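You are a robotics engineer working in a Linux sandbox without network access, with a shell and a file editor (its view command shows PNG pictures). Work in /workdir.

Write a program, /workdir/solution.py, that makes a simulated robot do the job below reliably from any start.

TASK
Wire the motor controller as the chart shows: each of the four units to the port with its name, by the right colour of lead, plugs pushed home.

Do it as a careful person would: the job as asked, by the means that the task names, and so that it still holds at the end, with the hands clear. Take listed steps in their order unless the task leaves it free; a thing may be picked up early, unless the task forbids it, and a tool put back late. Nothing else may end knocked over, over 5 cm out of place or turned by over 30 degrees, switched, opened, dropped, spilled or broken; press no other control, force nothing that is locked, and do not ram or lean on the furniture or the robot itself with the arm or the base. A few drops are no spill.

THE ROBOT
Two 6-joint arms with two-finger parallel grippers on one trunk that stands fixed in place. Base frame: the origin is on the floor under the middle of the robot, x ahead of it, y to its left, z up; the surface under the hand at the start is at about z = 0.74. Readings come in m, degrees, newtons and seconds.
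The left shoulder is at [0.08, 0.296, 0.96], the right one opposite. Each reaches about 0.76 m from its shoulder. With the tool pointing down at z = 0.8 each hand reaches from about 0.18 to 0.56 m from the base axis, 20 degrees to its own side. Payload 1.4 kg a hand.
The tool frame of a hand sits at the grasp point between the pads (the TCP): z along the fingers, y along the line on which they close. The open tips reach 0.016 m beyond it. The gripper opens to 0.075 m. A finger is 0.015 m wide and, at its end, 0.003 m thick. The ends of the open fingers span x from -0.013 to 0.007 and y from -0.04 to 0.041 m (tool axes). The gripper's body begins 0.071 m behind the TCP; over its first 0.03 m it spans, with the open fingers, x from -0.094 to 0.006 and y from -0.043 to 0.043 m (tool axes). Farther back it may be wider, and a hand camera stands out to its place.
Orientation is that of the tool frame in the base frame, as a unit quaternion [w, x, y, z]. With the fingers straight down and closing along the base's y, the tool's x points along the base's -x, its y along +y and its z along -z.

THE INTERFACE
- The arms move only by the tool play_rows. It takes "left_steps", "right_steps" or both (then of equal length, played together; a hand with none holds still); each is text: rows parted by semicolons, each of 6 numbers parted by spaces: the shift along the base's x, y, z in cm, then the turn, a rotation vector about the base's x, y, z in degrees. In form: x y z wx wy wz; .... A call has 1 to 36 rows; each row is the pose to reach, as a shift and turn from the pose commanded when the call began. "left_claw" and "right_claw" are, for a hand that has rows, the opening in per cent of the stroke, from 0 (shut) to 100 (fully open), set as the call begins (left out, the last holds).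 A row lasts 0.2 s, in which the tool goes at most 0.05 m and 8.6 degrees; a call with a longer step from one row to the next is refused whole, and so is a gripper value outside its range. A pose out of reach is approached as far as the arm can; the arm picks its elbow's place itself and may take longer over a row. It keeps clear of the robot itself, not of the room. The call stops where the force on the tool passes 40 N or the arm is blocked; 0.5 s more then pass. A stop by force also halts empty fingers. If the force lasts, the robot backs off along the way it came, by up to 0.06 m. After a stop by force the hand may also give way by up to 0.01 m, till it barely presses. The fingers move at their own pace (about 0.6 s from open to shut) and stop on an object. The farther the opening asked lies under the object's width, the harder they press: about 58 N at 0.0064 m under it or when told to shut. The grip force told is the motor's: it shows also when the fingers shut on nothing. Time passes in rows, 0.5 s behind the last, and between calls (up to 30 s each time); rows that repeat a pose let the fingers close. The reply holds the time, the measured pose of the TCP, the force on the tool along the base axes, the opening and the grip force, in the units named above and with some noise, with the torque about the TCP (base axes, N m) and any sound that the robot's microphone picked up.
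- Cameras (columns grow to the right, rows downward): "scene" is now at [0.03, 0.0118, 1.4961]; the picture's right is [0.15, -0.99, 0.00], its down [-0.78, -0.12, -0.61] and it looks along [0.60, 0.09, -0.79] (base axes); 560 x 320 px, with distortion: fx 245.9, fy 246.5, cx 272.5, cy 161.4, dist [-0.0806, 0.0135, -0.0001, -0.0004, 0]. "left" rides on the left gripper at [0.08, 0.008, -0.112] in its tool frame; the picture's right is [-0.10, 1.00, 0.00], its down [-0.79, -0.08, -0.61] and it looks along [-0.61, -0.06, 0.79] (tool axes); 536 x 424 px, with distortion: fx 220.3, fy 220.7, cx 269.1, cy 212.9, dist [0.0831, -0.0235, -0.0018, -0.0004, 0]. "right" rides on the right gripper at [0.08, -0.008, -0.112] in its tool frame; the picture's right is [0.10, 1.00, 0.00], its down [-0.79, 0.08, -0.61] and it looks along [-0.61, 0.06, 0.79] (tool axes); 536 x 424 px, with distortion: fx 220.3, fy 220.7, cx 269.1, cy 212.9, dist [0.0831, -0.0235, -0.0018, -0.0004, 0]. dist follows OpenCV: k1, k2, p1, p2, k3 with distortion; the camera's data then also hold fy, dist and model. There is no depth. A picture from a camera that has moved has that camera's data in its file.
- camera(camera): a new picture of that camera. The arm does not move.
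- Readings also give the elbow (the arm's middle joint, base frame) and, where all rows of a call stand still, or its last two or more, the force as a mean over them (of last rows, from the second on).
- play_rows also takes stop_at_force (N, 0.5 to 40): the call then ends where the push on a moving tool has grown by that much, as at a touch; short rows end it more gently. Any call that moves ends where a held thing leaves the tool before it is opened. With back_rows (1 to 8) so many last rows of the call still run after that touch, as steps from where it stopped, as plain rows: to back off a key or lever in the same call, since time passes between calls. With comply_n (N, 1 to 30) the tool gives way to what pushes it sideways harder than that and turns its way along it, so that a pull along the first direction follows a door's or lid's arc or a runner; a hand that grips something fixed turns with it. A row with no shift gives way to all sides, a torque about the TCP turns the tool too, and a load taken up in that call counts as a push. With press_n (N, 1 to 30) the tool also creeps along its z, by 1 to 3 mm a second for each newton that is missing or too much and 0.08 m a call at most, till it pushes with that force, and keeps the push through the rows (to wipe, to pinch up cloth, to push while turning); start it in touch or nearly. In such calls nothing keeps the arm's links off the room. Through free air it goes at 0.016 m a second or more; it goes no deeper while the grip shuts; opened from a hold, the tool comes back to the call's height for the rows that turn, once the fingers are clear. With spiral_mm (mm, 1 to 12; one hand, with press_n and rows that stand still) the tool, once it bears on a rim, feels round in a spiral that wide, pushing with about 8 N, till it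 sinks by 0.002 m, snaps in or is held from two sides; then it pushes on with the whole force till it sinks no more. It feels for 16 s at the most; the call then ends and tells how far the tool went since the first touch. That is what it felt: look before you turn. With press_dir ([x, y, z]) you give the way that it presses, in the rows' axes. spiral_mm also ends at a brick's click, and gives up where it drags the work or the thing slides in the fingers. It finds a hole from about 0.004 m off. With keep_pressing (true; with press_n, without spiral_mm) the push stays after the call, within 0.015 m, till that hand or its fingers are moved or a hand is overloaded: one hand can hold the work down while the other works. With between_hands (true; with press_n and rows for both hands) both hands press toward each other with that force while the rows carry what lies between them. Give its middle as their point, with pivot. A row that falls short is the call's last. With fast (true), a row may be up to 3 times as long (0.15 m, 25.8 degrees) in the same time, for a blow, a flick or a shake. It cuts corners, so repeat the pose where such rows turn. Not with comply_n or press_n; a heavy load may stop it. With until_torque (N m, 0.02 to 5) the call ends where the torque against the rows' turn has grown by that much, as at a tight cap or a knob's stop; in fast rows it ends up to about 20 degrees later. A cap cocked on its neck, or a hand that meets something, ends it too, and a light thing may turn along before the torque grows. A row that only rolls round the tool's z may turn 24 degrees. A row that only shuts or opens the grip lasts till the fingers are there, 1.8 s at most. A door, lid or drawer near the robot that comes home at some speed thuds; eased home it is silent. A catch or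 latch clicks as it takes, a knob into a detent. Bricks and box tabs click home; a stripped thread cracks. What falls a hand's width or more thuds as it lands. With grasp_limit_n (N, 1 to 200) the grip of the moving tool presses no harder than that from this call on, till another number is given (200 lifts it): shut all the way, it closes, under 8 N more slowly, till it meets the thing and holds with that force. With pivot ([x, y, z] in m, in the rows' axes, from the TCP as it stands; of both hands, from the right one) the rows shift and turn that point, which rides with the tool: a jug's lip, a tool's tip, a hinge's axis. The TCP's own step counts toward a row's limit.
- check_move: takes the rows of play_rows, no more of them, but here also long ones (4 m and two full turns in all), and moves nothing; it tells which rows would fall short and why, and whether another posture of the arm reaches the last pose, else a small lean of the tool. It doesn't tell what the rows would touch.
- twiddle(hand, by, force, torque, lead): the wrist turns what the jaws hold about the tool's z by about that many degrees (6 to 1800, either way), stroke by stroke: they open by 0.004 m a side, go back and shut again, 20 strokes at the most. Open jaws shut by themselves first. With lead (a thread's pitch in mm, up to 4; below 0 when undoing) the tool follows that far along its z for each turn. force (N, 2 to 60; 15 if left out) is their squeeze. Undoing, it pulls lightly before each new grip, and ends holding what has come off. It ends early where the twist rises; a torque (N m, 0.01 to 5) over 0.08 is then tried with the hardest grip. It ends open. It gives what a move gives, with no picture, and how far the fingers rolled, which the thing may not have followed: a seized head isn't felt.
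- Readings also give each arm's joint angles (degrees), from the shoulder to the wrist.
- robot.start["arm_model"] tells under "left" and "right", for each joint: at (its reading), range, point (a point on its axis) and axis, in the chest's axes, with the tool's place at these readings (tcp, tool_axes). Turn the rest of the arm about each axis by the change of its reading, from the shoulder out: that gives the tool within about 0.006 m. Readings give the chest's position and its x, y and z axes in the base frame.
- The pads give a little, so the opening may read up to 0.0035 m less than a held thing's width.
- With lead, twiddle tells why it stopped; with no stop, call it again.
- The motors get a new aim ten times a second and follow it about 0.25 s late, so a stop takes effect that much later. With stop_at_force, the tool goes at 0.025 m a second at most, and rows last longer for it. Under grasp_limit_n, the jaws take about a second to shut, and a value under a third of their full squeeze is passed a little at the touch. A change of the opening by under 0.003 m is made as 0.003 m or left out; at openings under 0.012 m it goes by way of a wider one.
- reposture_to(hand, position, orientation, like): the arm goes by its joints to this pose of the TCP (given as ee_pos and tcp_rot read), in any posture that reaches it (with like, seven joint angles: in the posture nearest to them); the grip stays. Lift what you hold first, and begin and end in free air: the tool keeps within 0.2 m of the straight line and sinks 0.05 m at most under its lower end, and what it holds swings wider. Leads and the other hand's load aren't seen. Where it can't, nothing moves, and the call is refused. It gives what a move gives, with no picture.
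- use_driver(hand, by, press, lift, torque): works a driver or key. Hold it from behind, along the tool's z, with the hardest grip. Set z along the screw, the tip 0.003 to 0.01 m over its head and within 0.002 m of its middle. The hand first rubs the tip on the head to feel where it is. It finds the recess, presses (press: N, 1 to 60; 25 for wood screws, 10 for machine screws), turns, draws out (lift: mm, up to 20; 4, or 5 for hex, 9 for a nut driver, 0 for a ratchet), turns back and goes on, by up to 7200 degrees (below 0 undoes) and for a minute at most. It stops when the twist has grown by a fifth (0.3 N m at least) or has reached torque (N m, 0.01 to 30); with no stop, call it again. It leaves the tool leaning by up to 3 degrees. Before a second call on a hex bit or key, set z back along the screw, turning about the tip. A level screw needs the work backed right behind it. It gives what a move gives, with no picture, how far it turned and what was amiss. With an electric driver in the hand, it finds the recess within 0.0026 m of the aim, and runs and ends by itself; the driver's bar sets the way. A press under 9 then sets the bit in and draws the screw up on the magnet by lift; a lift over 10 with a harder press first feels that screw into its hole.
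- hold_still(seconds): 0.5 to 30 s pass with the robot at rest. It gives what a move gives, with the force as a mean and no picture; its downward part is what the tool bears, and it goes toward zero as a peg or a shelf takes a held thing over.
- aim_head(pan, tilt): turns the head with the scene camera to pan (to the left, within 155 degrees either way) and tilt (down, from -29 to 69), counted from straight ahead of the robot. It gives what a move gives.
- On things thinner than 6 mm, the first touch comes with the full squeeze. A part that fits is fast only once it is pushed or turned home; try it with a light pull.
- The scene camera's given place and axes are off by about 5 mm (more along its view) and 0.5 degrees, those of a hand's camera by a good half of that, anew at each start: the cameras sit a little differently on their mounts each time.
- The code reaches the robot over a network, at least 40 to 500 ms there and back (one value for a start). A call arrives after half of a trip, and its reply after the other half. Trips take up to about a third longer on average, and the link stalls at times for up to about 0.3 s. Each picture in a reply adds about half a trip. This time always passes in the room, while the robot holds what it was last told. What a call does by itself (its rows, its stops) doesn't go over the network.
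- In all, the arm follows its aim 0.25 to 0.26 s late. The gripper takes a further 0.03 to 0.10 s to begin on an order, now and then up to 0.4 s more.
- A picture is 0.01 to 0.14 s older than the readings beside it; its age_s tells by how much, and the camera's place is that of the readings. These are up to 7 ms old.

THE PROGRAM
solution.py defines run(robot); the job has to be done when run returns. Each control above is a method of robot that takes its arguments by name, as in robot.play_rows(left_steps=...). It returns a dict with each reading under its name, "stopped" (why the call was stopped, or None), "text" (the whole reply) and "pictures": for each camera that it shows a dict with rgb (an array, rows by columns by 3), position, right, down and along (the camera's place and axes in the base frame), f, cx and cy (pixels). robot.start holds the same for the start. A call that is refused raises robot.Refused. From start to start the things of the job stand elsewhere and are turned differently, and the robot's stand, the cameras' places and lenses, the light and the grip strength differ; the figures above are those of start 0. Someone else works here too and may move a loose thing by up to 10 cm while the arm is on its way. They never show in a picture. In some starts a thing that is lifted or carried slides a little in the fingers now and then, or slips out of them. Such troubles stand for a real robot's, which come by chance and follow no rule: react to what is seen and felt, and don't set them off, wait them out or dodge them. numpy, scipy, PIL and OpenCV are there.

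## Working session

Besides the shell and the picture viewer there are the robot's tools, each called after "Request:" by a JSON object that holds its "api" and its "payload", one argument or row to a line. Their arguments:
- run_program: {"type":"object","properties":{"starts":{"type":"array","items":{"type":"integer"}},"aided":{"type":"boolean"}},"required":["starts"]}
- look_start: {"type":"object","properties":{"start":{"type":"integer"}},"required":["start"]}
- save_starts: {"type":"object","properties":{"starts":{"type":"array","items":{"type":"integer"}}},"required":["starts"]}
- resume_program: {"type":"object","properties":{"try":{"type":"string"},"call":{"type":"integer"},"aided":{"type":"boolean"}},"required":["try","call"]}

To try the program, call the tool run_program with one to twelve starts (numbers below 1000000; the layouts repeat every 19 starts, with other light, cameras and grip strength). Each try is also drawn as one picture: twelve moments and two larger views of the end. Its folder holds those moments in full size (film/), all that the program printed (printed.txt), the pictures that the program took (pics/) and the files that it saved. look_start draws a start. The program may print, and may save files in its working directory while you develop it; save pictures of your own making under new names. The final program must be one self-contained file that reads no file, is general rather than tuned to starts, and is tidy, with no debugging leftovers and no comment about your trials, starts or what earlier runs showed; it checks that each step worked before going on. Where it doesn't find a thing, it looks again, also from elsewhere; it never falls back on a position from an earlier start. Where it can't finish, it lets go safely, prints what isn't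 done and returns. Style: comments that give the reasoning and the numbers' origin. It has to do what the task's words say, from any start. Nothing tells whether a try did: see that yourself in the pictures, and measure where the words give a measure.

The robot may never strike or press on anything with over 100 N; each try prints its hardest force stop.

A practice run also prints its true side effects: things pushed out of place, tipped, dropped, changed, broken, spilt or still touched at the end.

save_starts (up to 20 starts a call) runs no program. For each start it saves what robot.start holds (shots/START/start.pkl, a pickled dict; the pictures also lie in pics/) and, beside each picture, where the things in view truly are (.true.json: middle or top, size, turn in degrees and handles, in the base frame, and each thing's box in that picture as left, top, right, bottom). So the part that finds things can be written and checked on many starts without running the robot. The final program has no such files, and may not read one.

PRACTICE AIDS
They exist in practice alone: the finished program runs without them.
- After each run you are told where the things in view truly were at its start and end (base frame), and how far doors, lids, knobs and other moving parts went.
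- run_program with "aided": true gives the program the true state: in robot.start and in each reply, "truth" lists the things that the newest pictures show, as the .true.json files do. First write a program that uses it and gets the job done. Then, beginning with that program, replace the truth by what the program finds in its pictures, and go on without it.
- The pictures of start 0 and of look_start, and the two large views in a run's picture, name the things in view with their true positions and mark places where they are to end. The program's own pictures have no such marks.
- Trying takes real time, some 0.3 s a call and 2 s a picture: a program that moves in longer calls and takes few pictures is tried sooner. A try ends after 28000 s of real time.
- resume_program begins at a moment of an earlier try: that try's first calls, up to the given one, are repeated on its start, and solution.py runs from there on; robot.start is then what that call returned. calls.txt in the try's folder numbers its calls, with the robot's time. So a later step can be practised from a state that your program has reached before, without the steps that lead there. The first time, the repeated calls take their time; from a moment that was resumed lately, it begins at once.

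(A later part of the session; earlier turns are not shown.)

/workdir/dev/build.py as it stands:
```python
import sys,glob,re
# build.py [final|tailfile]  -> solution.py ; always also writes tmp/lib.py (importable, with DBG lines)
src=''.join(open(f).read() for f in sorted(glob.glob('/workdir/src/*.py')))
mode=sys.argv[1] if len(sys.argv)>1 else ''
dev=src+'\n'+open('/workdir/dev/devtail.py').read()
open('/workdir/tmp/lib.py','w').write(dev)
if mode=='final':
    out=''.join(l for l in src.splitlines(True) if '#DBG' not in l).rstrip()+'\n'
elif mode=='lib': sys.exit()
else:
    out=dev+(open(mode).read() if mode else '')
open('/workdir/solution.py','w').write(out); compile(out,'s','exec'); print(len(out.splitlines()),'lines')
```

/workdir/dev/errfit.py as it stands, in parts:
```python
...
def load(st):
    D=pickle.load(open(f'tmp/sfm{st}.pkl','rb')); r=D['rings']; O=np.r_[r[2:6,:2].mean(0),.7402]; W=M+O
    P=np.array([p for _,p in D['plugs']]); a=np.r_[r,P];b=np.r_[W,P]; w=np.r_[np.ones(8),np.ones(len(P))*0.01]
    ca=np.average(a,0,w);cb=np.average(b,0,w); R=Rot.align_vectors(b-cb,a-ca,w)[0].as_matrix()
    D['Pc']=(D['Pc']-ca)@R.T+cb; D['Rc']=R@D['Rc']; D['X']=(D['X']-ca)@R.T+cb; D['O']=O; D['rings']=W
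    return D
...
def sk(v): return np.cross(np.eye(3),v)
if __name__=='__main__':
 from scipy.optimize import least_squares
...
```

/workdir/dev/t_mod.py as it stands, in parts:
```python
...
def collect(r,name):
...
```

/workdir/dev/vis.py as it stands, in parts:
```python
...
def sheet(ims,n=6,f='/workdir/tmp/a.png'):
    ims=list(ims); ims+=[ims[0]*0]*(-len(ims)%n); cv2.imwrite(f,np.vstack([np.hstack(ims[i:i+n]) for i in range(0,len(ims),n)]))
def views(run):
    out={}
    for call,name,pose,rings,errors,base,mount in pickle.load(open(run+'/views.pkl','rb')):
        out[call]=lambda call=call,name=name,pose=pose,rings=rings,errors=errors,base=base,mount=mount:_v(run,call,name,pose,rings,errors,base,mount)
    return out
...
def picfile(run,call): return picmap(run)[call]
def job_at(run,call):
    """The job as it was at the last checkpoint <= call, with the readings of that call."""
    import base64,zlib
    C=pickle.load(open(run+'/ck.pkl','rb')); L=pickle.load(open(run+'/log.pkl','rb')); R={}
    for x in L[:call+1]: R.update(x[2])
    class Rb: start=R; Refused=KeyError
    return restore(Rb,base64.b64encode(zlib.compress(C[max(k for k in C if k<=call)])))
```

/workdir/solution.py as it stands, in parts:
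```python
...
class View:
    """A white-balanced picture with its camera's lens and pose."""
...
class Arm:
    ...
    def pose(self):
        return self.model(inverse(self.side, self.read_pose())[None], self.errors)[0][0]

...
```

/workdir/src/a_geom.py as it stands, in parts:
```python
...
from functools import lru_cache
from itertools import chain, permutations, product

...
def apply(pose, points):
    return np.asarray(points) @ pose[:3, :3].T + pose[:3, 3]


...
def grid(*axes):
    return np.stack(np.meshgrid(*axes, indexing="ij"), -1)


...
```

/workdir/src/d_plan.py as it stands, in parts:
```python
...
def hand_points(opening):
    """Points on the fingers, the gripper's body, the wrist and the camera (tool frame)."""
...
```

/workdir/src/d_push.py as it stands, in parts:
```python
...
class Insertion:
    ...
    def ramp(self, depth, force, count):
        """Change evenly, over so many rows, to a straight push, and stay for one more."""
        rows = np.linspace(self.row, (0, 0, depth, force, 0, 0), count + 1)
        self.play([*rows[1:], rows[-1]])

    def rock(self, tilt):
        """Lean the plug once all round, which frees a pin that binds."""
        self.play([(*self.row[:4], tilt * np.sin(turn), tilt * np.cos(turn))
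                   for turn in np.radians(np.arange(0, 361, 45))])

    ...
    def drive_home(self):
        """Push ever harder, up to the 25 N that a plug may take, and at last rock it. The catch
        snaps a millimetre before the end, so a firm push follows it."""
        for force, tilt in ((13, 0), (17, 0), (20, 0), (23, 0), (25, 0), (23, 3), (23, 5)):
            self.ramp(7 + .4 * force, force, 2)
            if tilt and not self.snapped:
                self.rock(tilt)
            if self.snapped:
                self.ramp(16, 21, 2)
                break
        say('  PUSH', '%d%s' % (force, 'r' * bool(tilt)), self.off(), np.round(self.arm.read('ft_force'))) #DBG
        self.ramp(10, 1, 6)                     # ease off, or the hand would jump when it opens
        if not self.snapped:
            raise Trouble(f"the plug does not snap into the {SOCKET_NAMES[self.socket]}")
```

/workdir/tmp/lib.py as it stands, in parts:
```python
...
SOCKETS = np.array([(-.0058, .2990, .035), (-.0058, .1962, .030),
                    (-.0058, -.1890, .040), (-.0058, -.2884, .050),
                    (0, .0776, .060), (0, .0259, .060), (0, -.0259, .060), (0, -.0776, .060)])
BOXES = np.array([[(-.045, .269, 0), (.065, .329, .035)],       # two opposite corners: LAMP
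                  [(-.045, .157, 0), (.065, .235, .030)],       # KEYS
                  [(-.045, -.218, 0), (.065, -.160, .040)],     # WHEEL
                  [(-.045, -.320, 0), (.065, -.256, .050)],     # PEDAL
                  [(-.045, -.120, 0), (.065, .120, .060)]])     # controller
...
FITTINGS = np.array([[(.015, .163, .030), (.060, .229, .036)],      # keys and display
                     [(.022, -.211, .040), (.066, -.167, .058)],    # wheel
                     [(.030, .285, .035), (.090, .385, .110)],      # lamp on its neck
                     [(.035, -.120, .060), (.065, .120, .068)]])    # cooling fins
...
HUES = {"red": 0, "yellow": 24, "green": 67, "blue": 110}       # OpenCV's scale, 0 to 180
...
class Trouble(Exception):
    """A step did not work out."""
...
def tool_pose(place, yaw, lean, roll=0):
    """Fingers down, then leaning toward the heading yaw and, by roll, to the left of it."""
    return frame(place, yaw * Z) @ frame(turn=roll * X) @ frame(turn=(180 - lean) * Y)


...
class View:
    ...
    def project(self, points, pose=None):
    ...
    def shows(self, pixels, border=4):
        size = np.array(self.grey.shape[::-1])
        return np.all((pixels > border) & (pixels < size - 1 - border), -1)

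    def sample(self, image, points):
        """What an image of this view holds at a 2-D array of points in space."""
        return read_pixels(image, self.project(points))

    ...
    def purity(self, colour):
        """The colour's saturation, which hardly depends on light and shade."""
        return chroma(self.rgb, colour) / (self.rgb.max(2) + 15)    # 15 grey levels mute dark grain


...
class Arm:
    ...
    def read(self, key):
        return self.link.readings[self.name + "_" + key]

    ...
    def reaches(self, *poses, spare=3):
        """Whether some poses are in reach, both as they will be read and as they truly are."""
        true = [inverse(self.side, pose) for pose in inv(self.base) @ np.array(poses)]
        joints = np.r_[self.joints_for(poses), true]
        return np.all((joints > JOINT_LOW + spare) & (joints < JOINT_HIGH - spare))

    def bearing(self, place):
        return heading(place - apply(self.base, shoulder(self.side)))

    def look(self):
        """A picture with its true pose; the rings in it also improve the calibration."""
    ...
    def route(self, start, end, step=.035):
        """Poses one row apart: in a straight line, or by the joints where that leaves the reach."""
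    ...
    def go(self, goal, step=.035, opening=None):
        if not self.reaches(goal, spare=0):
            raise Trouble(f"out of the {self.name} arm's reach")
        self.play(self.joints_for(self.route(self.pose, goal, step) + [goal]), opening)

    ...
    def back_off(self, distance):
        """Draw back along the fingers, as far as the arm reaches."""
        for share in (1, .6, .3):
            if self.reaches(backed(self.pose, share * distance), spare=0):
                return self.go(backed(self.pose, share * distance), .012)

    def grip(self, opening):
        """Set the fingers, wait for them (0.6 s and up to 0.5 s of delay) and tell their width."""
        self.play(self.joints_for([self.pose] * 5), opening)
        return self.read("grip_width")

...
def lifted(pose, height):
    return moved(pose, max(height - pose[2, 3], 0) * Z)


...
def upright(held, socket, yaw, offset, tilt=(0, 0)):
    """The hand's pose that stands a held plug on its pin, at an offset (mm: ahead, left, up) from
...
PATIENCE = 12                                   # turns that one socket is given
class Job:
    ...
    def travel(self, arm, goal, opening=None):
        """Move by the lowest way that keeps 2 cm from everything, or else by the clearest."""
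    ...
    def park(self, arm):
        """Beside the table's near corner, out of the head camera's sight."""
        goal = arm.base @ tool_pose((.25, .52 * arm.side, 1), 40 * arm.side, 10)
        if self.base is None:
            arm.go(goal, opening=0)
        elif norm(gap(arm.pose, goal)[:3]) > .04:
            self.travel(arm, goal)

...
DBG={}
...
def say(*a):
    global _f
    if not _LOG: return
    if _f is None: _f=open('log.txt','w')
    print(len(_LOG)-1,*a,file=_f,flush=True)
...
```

```bash
cd /workdir && python - <<'E'
p='/workdir/src/d_push.py'; s=open(p).read()
s=s.replace("""        snaps a millimetre before the end, so a firm push follows it.\"\"\"""","""        snaps a millimetre before the end, so a firm, rocking push follows it.\"\"\"""")
s=s.replace("""                self.ramp(16, 21, 2)
""","""                self.ramp(17, max(force, 21), 2)
                self.rock(2)
""")
open(p,'w').write(s)
E
cat > dev/collect.py <<'E'
SW=((-.18,.35,.17,0,0,0),(-.18,.2,.17,-10,0,0),(-.18,.05,.17,-25,0,0),(-.08,.07,.2,-100,-15,20),(-.08,.2,.2,-95,-25,15),(-.08,.33,.2,-90,-25,10),
    (.05,.33,.2,-100,-30,10),(.05,.22,.2,-110,-25,10),(.04,.12,.2,-120,-15,15),(.03,.02,.2,-120,0,25))
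_aim=Job.aim; _rng=[]; _plan={}; _due=[]; _survey=Job.survey
def _aim2(self,arm,colour,socket):
    if not _rng:
        _rng.append(np.random.default_rng(int(abs(self.base[0,3])*1e7)))
        for c in HUES: _plan[c]=_rng[0].choice([0,1,1,1,2])
    if len(self.seated&set(self.wiring[colour]))!=_plan[colour]: return _aim(self,arm,colour,socket)
    yaw=arm.bearing(SOCKETS[socket]); back=_rng[0].choice([0,0,30,60])
    arm.back_off(.05); self.travel(arm, lifted(upright(arm.held, socket, yaw, (-100, 0, 0)), .125)); arm.go(upright(arm.held, socket, yaw, (-back, 0, 40)), .02)
    arm.grip(.03); say('DROP',back); _due.append(colour)
    for k in self.wiring[colour]: self.turns[k]=PATIENCE
    raise Trouble('injected: it leaves')
def _survey2(self,pan=0):
    _survey(self,pan)
    if _due:
        say('SWEEP',_due.pop(),*sorted(self.seated))
        for arm in self.arms:
            for x,y,z,yaw,lean,roll in SW:
                goal=tool_pose((x,y*arm.side,z),yaw*arm.side,lean,roll*arm.side)
                if arm.reaches(goal): self.travel(arm,goal,0); arm.look()
                else: say('skip',arm.name,x,y)
            self.park(arm)
        say('SWEPT')
Job.aim=_aim2; Job.survey=_survey2; DBG['turns']=999
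def print(*a,_p=print,**k):
    if 'Setback' not in str(a[0]): _p(*a,**k)
E
python dev/build.py dev/collect.py; cd dev; python - <<'E'
from vis import *
exec(open('collect.py').read().split('_aim=')[0])
for st in (19,22,23,25,29):
    job,_=job_at('/workdir/runs/029_start%d'%st,100)
    print([''.join(str(int(arm.reaches(tool_pose((x,y*arm.side,z),yaw*arm.side,lean,roll*arm.side)))) for x,y,z,yaw,lean,roll in SW) for arm in job.arms])
E
```

```text
1370 lines
['1111111111', '1110110000']
['1111111011', '1111111000']
['1111111111', '1111110000']
['1111111000', '1111111000']
['1111110000', '1111111111']
```

```bash
cd /workdir/dev; python - <<'E'
from vis import *
for yawo,lean,roll in ((-85,-25,10),(-85,-25,20),(-85,-15,20),(-95,-20,25)):
  print(yawo,lean,roll)
  for st in (19,22,25,29):
    job,_=job_at('/workdir/runs/029_start%d'%st,100); out=[]
    for arm in job.arms:
        for y in (.33,.22,.11,.01):
            for x in np.arange(.08,-.1,-.02):
                p=np.array((x,y*arm.side,.2)); g=tool_pose(p,arm.bearing(p)+yawo*arm.side,lean,roll*arm.side)
                if arm.reaches(g): out.append('%4.0f,%4.0f'%tuple(1000*(g@arm.mount)[:2,3])); break
    print('  ',*out,sep=' | ')
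E
```

```text
-85 -25 10
   |  -22, 349 |  -17, 243 |  -31, 137 |  -65,  39 |  -16,-356 |  -10,-249 |  -62,-141
   |  -19, 352 |  -13, 246 |  -46, 138 |  -40,-353 |  -34,-247 |  -67,-140
   |  -60, 351 |  -54, 246 |  -67, 138 |  -19,-354 |  -13,-248 |  -46,-140
   |  -37, 354 |  -31, 247 |  -64, 139 |  -22,-352 |  -16,-246 |  -30,-139 |  -63, -41
-85 -25 20
   |   -4, 343 |   -0, 241 |  -14, 140 |  -28,  46 |    1,-356 |  -12,-254 |  -44,-151
   |   -1, 349 |  -16, 247 |  -29, 145 |  -81,  50 |  -23,-350 |  -17,-249 |  -30,-146 |  -81, -52
   |  -22, 347 |  -17, 246 |  -50, 144 |  -82,  50 |   -2,-352 |    4,-250 |  -28,-148 |  -79, -53
   |   -0, 352 |  -14, 250 |  -47, 147 |  -98,  52 |   -4,-347 |    1,-246 |  -13,-144 |  -45, -50
-85 -15 20
   |   -8, 365 |   20, 265 |   10, 162 |  -18,  67 |   23,-379 |   14,-276 |  -13,-170 |  -78, -71
   |   -3, 372 |    7, 270 |   -2, 166 |  -49,  69 |   -4,-373 |    6,-271 |  -22,-168 |  -49, -71
   |   -4, 370 |    5, 269 |  -23, 165 |  -51,  69 |   18,-375 |    9,-273 |    0,-168 |  -47, -71
   |    0, 375 |   10, 272 |  -18, 168 |  -65,  70 |   14,-370 |   23,-269 |   14,-166 |  -15, -70
-95 -20 25
   |   28, 361 |   35, 261 |   44, 159 |   14,  65 |   38,-376 |   48,-273 |   19,-169 |  -28, -72
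   |   33, 368 |   41, 266 |   31, 163 |    1,  67 |   32,-370 |   41,-268 |   11,-165 |  -18, -69
   |   32, 366 |   40, 265 |   10, 162 |  -19,  67 |   34,-371 |   43,-270 |   33,-166 |  -15, -70
   |   35, 371 |   44, 269 |   15, 165 |  -33,  69 |   30,-366 |   38,-266 |   47,-163 |   18, -68
```

```bash
cd /workdir && python - <<'E'
p='/workdir/src/d_plan.py'; s=open(p).read()
s=s.rstrip('\n')+'''


def sweeping_poses(arm):
    """Poses for looking over an arm's half of the row: from the front, and twice from above with
    the camera turned to the side, the second time as far out as the arm reaches."""
    for x, ys, swivel, lean, roll in ((-.18, (.35, .2, .05), 0, 0, 0),
                                      (-.09, (.03, .17, .31), -95, -20, 25),
                                      (.07, (.31, .21, .11, .01), -95, -20, 25)):
        for y in ys:
            places = grid(x - np.arange(0, .1, .02), y * arm.side, .2).reshape(-1, 3)
            poses = (tool_pose(place, arm.bearing(place) + swivel * arm.side, lean, roll * arm.side)
                     for place in places)
            yield from islice(filter(arm.reaches, poses), 1)


'''
open(p,'w').write(s)
p='/workdir/src/a_geom.py'; s=open(p).read()
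open(p,'w').write(s.replace("import chain, permutations","import chain, islice, permutations"))
p='/workdir/dev/collect.py'; s=open(p).read()
s=s[s.index('_aim=Job.aim'):]
a=s.index("            for x,y,z,yaw"); b=s.index("            self.park(arm)")
s=s[:a]+"            for goal in sweeping_poses(arm): self.travel(arm,goal,0); arm.look()\n"+s[b:]
open(p,'w').write(s)
E
python dev/build.py dev/collect.py; cd dev; python - <<'E'
from vis import *
for st in (19,22,25):
    job,_=job_at('/workdir/runs/029_start%d'%st,100)
    for arm in job.arms:
        P=list(sweeping_poses(arm)); print(len(P),round(max(apply(p,hand_points(0))[:,0].max() for p in P),3),round(min(apply(q,hand_points(0))[:,2].min() for a,b in zip(P,P[1:]) for q in arm.route(a,b)),3))
E
```

```text
1378 lines
10 0.106 0.184
10 0.081 0.184
10 0.09 0.184
10 0.089 0.184
10 0.094 0.184
10 0.084 0.184
```

Request:
{"api": "run_program", "payload": {
  "starts": [104,38,39,40,41,42],
  "aided": true
}}

```text
start 104: the program ran to its end; ended at 765 s after 414 calls; force stops 0; side effects: none; picture: runs/032_start104/film.png
truly, at the start (base frame, m): yellow lead middle [0.413, -0.116, 0.743]; yellow plug middle [0.396, 0.148, 0.747], turned 176.0 degrees; yellow plug middle [0.431, -0.381, 0.747], turned 12.0 degrees; red lead middle [0.348, -0.086, 0.743]; red plug middle [0.324, 0.178, 0.747], turned 179.0 degrees; red plug middle [0.363, -0.35, 0.747], turned 11.0 degrees; blue lead middle [0.358, 0.056, 0.743]; blue plug middle [0.334, 0.32, 0.747], turned 13.0 degrees; blue plug middle [0.382, -0.208, 0.747], turned 177.0 degrees; green lead middle [0.459, 0.142, 0.743]; green plug middle [0.45, 0.406, 0.747], turned 10.0 degrees; green plug middle [0.469, -0.123, 0.747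], turned 10.0 degrees
truly, at the end (base frame, m): yellow lead middle [0.532, 0.106, 0.814]; yellow plug middle [0.536, 0.328, 0.783], turned 26.0 degrees; yellow plug middle [0.533, 0.036, 0.816], turned -151.0 degrees; red lead middle [0.578, -0.109, 0.879]; red plug middle [0.533, 0.088, 0.815], turned -26.0 degrees; red plug middle [0.527, -0.281, 0.805], turned 151.0 degrees; blue lead middle [0.462, 0.038, 0.771]; blue plug middle [0.535, 0.263, 0.758], turned -80.0 degrees; blue plug middle [0.395, -0.21, 0.747], turned 168.0 degrees; green lead middle [0.53, -0.014, 0.826]; green plug middle [0.533, -0.016, 0.815], turned -33.0 degrees; green plug middle [0.53, -0.194, 0.792], turned -150.0 degrees
Not plugged in: LAMP unit, KEYS unit, WHEEL unit, KEYS port

start 38: the program ran to its end; ended at 769 s after 469 calls; force stops 0; side effects: none; picture: runs/032_start38/film.png
truly, at the start (base frame, m): yellow lead middle [0.403, 0.141, 0.743]; yellow plug middle [0.409, 0.405, 0.747], turned 171.0 degrees; yellow plug middle [0.397, -0.124, 0.747], turned 7.0 degrees; red lead middle [0.354, -0.012, 0.743]; red plug middle [0.3, 0.245, 0.747], turned 30.0 degrees; red plug middle [0.38, -0.275, 0.747], turned 176.0 degrees; blue lead middle [0.332, 0.069, 0.744]; blue plug middle [0.328, 0.33, 0.747], turned 14.0 degrees; blue plug middle [0.355, -0.186, 0.747], turned -161.0 degrees; green lead middle [0.451, -0.026, 0.743]; green plug middle [0.437, 0.238, 0.747], turned 13.0 degrees; green plug middle [0.483, -0.286, 0.747], turned 96.0 degrees
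truly, at the end (base frame, m): yellow lead middle [0.584, 0.239, 0.813]; yellow plug middle [0.449, 0.367, 0.754], turned -13.0 degrees; yellow plug middle [0.533, 0.086, 0.815], turned -145.0 degrees; red lead middle [0.541, -0.057, 0.823]; red plug middle [0.533, 0.138, 0.815], turned -20.0 degrees; red plug middle [0.431, -0.26, 0.755], turned 157.0 degrees; blue lead middle [0.495, 0.153, 0.795]; blue plug middle [0.447, 0.33, 0.747], turned -92.0 degrees; blue plug middle [0.533, -0.018, 0.815], turned -143.0 degrees; green lead middle [0.508, -0.105, 0.787]; green plug middle [0.533, 0.034, 0.816], turned -28.0 degrees; green plug middle [0.389, -0.221, 0.748], turned -135.0 degrees
Not plugged in: LAMP unit, KEYS unit, WHEEL unit, PEDAL unit

start 39: the program ran to its end; ended at 613 s after 383 calls; force stops 0; side effects: none; picture: runs/032_start39/film.png
truly, at the start (base frame, m): yellow lead middle [0.384, 0.02, 0.743]; yellow plug middle [0.389, 0.285, 0.747], turned 170.0 degrees; yellow plug middle [0.381, -0.245, 0.747], turned 10.0 degrees; red lead middle [0.304, 0.082, 0.743]; red plug middle [0.33, 0.346, 0.747], turned 104.0 degrees; red plug middle [0.28, -0.182, 0.747], turned 4.0 degrees; blue lead middle [0.353, 0.168, 0.743]; blue plug middle [0.347, 0.431, 0.747], turned 12.0 degrees; blue plug middle [0.302, -0.088, 0.747], turned 147.0 degrees; green lead middle [0.419, 0.088, 0.743]; green plug middle [0.421, 0.353, 0.747], turned 7.0 degrees; green plug middle [0.416, -0.177, 0.747], turned 7.0 degrees; wiring chart middle [0.753, 0.136, 0.873], turned -90.0 degrees
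truly, at the end (base frame, m): yellow lead middle [0.605, 0.228, 0.875]; yellow plug middle [0.528, 0.36, 0.791], turned -53.0 degrees; yellow plug middle [0.533, 0.086, 0.815], turned -136.0 degrees; red lead middle [0.547, -0.059, 0.825]; red plug middle [0.533, 0.137, 0.815], turned -18.0 degrees; red plug middle [0.448, -0.26, 0.757], turned 165.0 degrees; blue lead middle [0.479, 0.062, 0.788]; blue plug middle [0.527, 0.257, 0.785], turned -4.0 degrees; blue plug middle [0.441, -0.164, 0.748], turned -45.0 degrees; green lead middle [0.513, 0.021, 0.786]; green plug middle [0.544, 0.183, 0.807], turned -108.0 degrees; green plug middle [0.414, -0.178, 0.748], turned 5.0 degrees
Not plugged in: WHEEL unit, PEDAL unit, WHEEL port, KEYS port

start 40: the program ran to its end; ended at 783 s after 456 calls; force stops 0; side effects: none; picture: runs/032_start40/film.png
truly, at the start (base frame, m): yellow lead middle [0.408, -0.102, 0.743]; yellow plug middle [0.396, 0.162, 0.747], turned 174.0 degrees; yellow plug middle [0.42, -0.367, 0.747], turned 11.0 degrees; red lead middle [0.314, -0.152, 0.743]; red plug middle [0.296, 0.112, 0.747], turned 176.0 degrees; red plug middle [0.333, -0.416, 0.747], turned 12.0 degrees; blue lead middle [0.354, -0.022, 0.743]; blue plug middle [0.347, 0.242, 0.747], turned 10.0 degrees; blue plug middle [0.363, -0.287, 0.747], turned 174.0 degrees; green lead middle [0.428, 0.007, 0.743]; green plug middle [0.415, 0.272, 0.747], turned 11.0 degrees; green plug middle [0.441, -0.257, 0.747], turned 11.0 degrees
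truly, at the end (base frame, m): yellow lead middle [0.596, 0.106, 0.795]; yellow plug middle [0.565, 0.321, 0.755], turned -125.0 degrees; yellow plug middle [0.533, -0.014, 0.815], turned -149.0 degrees; red lead middle [0.529, -0.16, 0.838]; red plug middle [0.533, 0.038, 0.815], turned -30.0 degrees; red plug middle [0.417, -0.359, 0.754], turned -162.0 degrees; blue lead middle [0.58, 0.055, 0.806]; blue plug middle [0.538, 0.22, 0.753], turned 31.0 degrees; blue plug middle [0.533, -0.118, 0.816], turned -161.0 degrees; green lead middle [0.544, -0.099, 0.824]; green plug middle [0.533, -0.066, 0.815], turned -37.0 degrees; green plug middle [0.536, -0.281, 0.759], turned 88.0 degrees
Not plugged in: LAMP unit, KEYS unit, WHEEL unit, PEDAL unit

start 41: the program ran to its end; ended at 712 s after 451 calls; force stops 0; side effects: none; picture: runs/032_start41/film.png
truly, at the start (base frame, m): yellow lead middle [0.389, -0.062, 0.744]; yellow plug middle [0.465, 0.188, 0.75], turned -14.0 degrees; yellow plug middle [0.364, -0.324, 0.747], turned 169.0 degrees; red lead middle [0.308, 0.052, 0.743]; red plug middle [0.316, 0.317, 0.747], turned 170.0 degrees; red plug middle [0.302, -0.213, 0.747], turned 7.0 degrees; blue lead middle [0.397, -0.048, 0.744]; blue plug middle [0.358, 0.211, 0.747], turned 173.0 degrees; blue plug middle [0.427, -0.309, 0.747], turned 13.0 degrees; green lead middle [0.419, 0.097, 0.743]; green plug middle [0.406, 0.362, 0.747], turned 11.0 degrees; green plug middle [0.431, -0.167, 0.747], turned 11.0 degrees
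truly, at the end (base frame, m): yellow lead middle [0.485, 0.153, 0.811]; yellow plug middle [0.527, 0.31, 0.79], turned -168.0 degrees; yellow plug middle [0.533, 0.036, 0.815], turned -145.0 degrees; red lead middle [0.516, -0.12, 0.822]; red plug middle [0.533, 0.088, 0.816], turned -37.0 degrees; red plug middle [0.43, -0.344, 0.755], turned 178.0 degrees; blue lead middle [0.518, 0.065, 0.829]; blue plug middle [0.463, 0.279, 0.748], turned -160.0 degrees; blue plug middle [0.533, -0.068, 0.815], turned -65.0 degrees; green lead middle [0.501, 0.098, 0.775]; green plug middle [0.541, -0.003, 0.808], turned 108.0 degrees; green plug middle [0.448, -0.038, 0.748], turned -162.0 degrees
Not plugged in: KEYS unit, WHEEL unit, PEDAL unit, WHEEL port

start 42: the program ran to its end; ended at 726 s after 436 calls; force stops 0; side effects: none; picture: runs/032_start42/film.png
truly, at the start (base frame, m): yellow lead middle [0.412, -0.041, 0.747]; yellow plug middle [0.457, 0.198, 0.748], turned 15.0 degrees; yellow plug middle [0.362, -0.281, 0.747], turned -162.0 degrees; red lead middle [0.384, -0.047, 0.743]; red plug middle [0.341, 0.21, 0.747], turned 6.0 degrees; red plug middle [0.43, -0.305, 0.747], turned 14.0 degrees; blue lead middle [0.459, 0.188, 0.743]; blue plug middle [0.456, 0.453, 0.747], turned 9.0 degrees; blue plug middle [0.463, -0.076, 0.747], turned 173.0 degrees; green lead middle [0.417, 0.075, 0.743]; green plug middle [0.397, 0.339, 0.747], turned 15.0 degrees; green plug middle [0.435, -0.189, 0.747], turned 12.0 degrees
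truly, at the end (base frame, m): yellow lead middle [0.53, 0.164, 0.828]; yellow plug middle [0.527, 0.359, 0.79], turned -176.0 degrees; yellow plug middle [0.533, 0.086, 0.815], turned 122.0 degrees; red lead middle [0.457, -0.018, 0.772]; red plug middle [0.534, 0.203, 0.762], turned -57.0 degrees; red plug middle [0.42, -0.271, 0.748], turned -174.0 degrees; blue lead middle [0.484, 0.099, 0.792]; blue plug middle [0.527, 0.257, 0.785], turned -3.0 degrees; blue plug middle [0.503, -0.091, 0.748], turned -95.0 degrees; green lead middle [0.472, 0.002, 0.79]; green plug middle [0.533, 0.034, 0.815], turned -26.0 degrees; green plug middle [0.43, -0.154, 0.748], turned -40.0 degrees
Not plugged in: WHEEL unit, PEDAL unit, PEDAL port, KEYS port
```

```bash
cd /workdir && cp tmp/final_v1.py solution.py && mkdir -p data && cd dev && cat > pack.py <<'E'
# pack.py GLOB : sweeps (between SWEEP and SWEPT) and head pictures -> /workdir/data/<run>.pkl
from vis import *
for run in sorted(glob.glob('/workdir/runs/'+sys.argv[1])):
    L=pickle.load(open(run+'/log.pkl','rb')); V={v[0]:v for v in pickle.load(open(run+'/views.pkl','rb'))}
    def raw(c):
        f=picfile(run,c); return dict(meta=json.load(open(f[:-3]+'json')),png=open(f,'rb').read(),truth=L[c][2].get('truth',[]),call=c)
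    S=[];H=[]
    for l in open(run+'/log.txt'):
        w=l.split()
        if len(w)<2: continue
        if w[1]=='SWEEP': a=w
        if w[1]=='SWEPT': S.append(dict(run=run,call=int(a[0]),end=int(w[0]),colour=a[2],seated=set(map(int,a[3:])),views=[dict(raw(c),v=V[c]) for c in V if int(a[0])<c<=int(w[0])]))
        if w[1]=='survey':
            job,_=job_at(run,int(w[0])); H.append(dict(raw(int(w[0])),run=run,base=job.base,seated=job.seated))
    pickle.dump((S,H),open('/workdir/data/%s.pkl'%run.split('/')[-1],'wb')); print(run[-12:],[(s['call'],s['colour'],len(s['views'])) for s in S],len(H))
E
cat >> vis.py <<'E'
def unraw(r):
    v=View({**r['meta'],'rgb':cv2.imdecode(np.frombuffer(r['png'],np.uint8),1)[...,::-1]}); v.truth=r['truth']; v.call=r['call']
    if 'v' in r: _,v.name,v.pose,v.rings,v.errors,v.base,v.mount=r['v']; v.hand=v.pose@inv(v.mount)
    else: v.pose=r['base']@v.pose; v.base=r['base']
    return v
def sweeps(g='*'):
    for f in sorted(glob.glob('/workdir/data/%s.pkl'%g)): yield from pickle.load(open(f,'rb'))[0]
def heads(g='*'):
    for f in sorted(glob.glob('/workdir/data/%s.pkl'%g)): yield from pickle.load(open(f,'rb'))[1]
E
python pack.py '032*'; du -sh ../data; python - <<'E'
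from vis import *
s=list(sweeps('032_start40'))[-1]
sheet([cv2.resize(unraw(r).rgb,None,fx=.56,fy=.56,interpolation=cv2.INTER_AREA).astype(np.uint8)[...,::-1] for r in s['views']],5)
print(s['views'][3]['truth'][:3])
E
```

```text
032_start104 [(136, 'green', 20), (240, 'yellow', 20), (299, 'blue', 20)] 10
/032_start38 [(137, 'green', 20), (236, 'yellow', 20), (330, 'blue', 20), (427, 'red', 20)] 10
/032_start39 [(81, 'green', 19), (250, 'blue', 19), (343, 'red', 19)] 8
/032_start40 [(119, 'green', 20), (219, 'yellow', 20), (317, 'blue', 20), (414, 'red', 20)] 9
/032_start41 [(79, 'green', 20), (264, 'blue', 20), (409, 'red', 20)] 9
/032_start42 [(125, 'green', 19), (338, 'blue', 19), (396, 'red', 19)] 10
130M	../data
[{'name': 'yellow lead', 'centre': [0.596, 0.106, 0.795], 'corners': [[0.602, 0.013, 0.836], [0.568, 0.302, 0.768], [0.568, 0.302, 0.768], [0.533, -0.014, 0.843]], 'top_z': 0.88}, {'name': 'yellow plug', 'centre': [0.565, 0.321, 0.755], 'size': [0.014, 0.014, 0.05], 'yaw': -125.0, 'tilt': 55, 'foot_top_z': [0.733, 0.778]}, {'name': 'yellow plug', 'centre': [0.533, -0.014, 0.815], 'size': [0.014, 0.014, 0.05], 'yaw': -149.0, 'tilt': 1, 'foot_top_z': [0.791, 0.84]}]
```

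View /workdir/tmp/a.png

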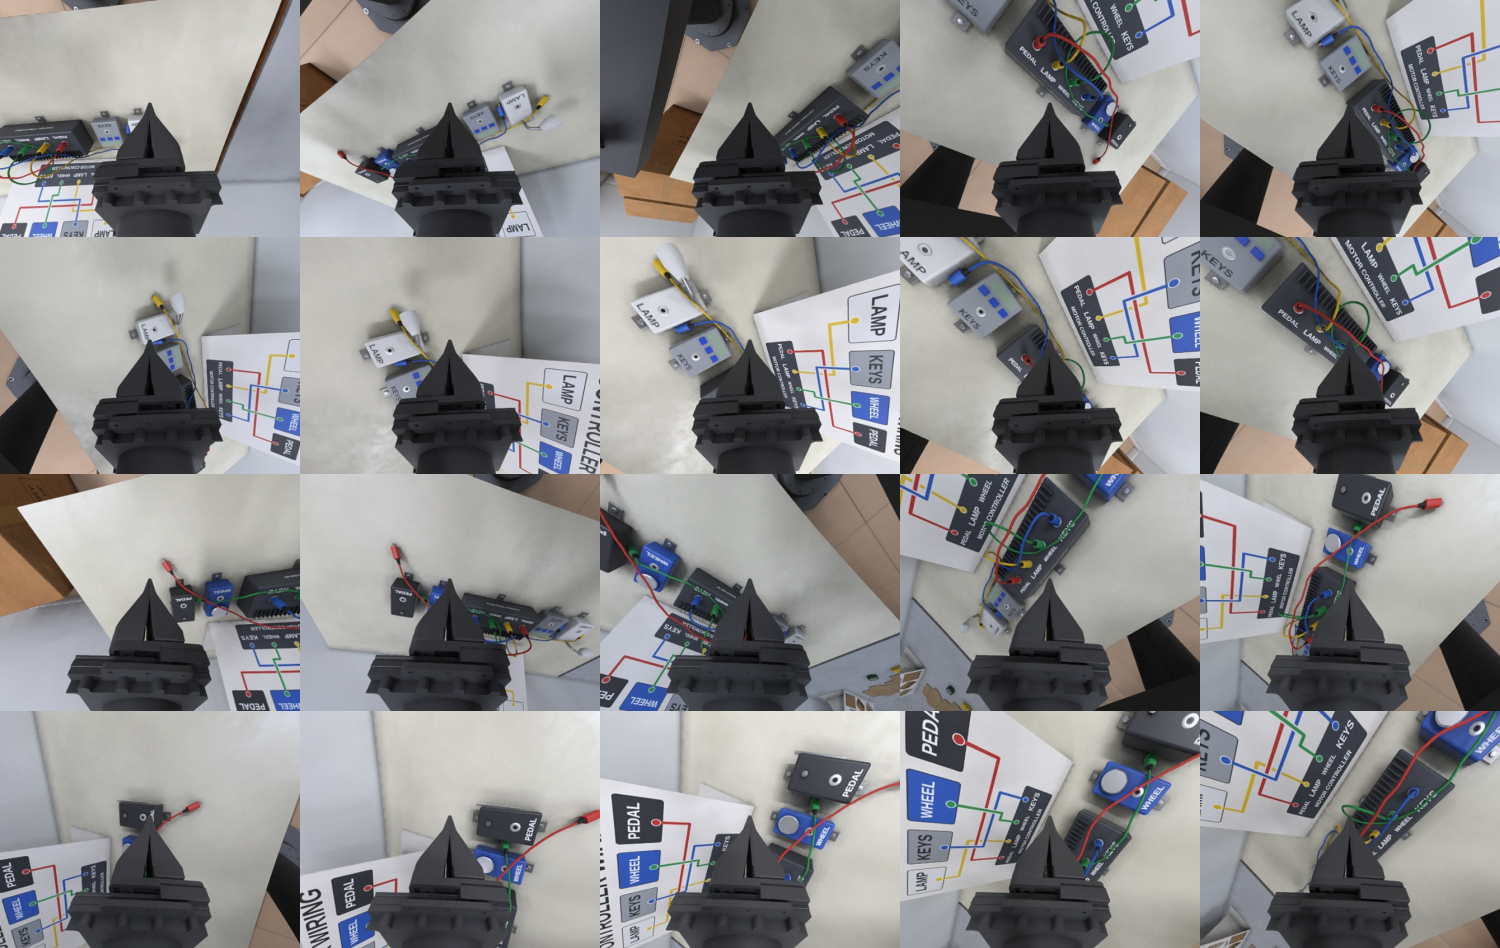

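```bash
cd /workdir/dev && cat > t_carve.py <<'E'
from vis import *
import time
def behind_boxes(eye, points):
    near, far = np.sort((BOXES[:, :, None] - eye) / (points - eye), axis=1).swapaxes(0, 1)
    return np.any(near.max(2) < np.minimum(far.min(2), 1), 0)
def carve(views):
    space = grid(np.arange(-.29, .14, .003), np.arange(-.5, .5, .003), np.arange(.003, .18, .003)).reshape(144*1, -1, 3).astype(np.float32)
    images=[np.dstack([np.clip((v.purity(c)-.1)/.2,0,1) for c in HUES]) for v in views]
    votes=sum(v.sample(im,space) for v,im in zip(views,images))
    P=space[votes.max(2)>2.5]
    S=[];W=[]
    for v,im in zip(views,images):
        x,y,z=apply(inv(v.pose),P).T
        W.append(v.shows(v.project(P))&(y<1.1*abs(x)-.2*z)&(z<.4)&(z>.05)&~behind_boxes(v.pose[:3,3],P))
        px=np.int32(v.project(P).round()).clip(0,(535,423)); S.append(im[px[:,1],px[:,0]])
    return P,np.array(S),np.array(W)
if __name__=='__main__':
    out=[]
    for s in sweeps():
        t=time.time(); V=[unraw(r) for r in s['views']]; P,S,W=carve(V)
        h=(S*W[...,None]).sum(0); k=(h/np.maximum(W.sum(0),1)[:,None]).max(1)>.45
        T={(t['name'],tuple(t['centre'])) for v in V[-12:]+V[:8] for t in v.truth if 'plug' in t['name']}
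        out.append(dict(name=s['run'].split('start')[1]+':%d'%s['call'],seated=s['seated'],colour=s['colour'],P=P[k],S=np.float16(S[:,k]),W=W[:,k],eyes=np.array([v.pose[:3,3] for v in V]),truth=[(n,apply(V[0].base,c)) for n,c in T]))
        print(out[-1]['name'],len(P),k.sum(),round(time.time()-t,1),end='; ')
    pickle.dump(out,open('../tmp/carve.pkl','wb'))
E
python t_carve.py
cat >> vis.py <<'E'
BGR=dict(red=(0,0,255),yellow=(0,190,230),green=(0,170,0),blue=(255,80,0))
class Plot:
    """top view over front view, k px per m"""
    def __init__(s,name,k=800):
        s.k=k; s.im=np.full((int(.58*k),int(.94*k),3),255,np.uint8); cv2.putText(s.im,name,(2,12),0,.45,(0,0,0)); s.im[-1]=0; s.im[:,-1]=0
        for b in (*BOXES,*FITTINGS):
            for a,c in zip(s.uv(b[0]),s.uv(b[1])): cv2.rectangle(s.im,a,c,(170,170,170))
    def uv(s,p): return (int((.47-p[1])*s.k),int((.15-p[0])*s.k)),(int((.47-p[1])*s.k),int((.57-p[2])*s.k))
    def dots(s,P,c,r=1):
        for p in P:
            for u in s.uv(p): cv2.circle(s.im,u,r,BGR.get(c,c),-1 if r<3 else 1)
E
cat > t_c2.py <<'E'
from vis import *
D=pickle.load(open('../tmp/carve.pkl','rb')); ims=[]
for d in [D[int(i)] for i in sys.argv[1:]]:
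    pl=Plot(d['name']); n=d['W'].sum(0); h=(d['S']*d['W'][...,None]).sum(0)
    for i,c in enumerate(HUES): pl.dots(d['P'][h[:,i]>1+.65*n],c,0)
    for n,p in d['truth']: pl.dots([p],n.split()[0],8)
    ims.append(pl.im)
sheet(ims,2)
E
python t_c2.py 2 9 13 19
```

```text
104:136 80873 19958 9.2; 104:240 94520 21979 9.7; 104:299 96481 22480 10.4; 38:137 72289 23121 9.2; 38:236 74506 23452 9.1; 38:330 92715 25416 9.9; 38:427 93335 25278 9.7; 39:81 82119 23023 8.9; 39:250 104025 27486 9.3; 39:343 102874 29162 9.7; 40:119 91947 22011 9.6; 40:219 87035 21794 9.2; 40:317 115878 26996 11.0; 40:414 110026 25342 8.6; 41:79 91264 23938 8.3; 41:264 121624 26049 8.4; 41:409 111043 23434 8.8; 42:125 76924 22706 8.7; 42:338 108256 27878 10.2; 42:396 104103 27578 9.1; 
```

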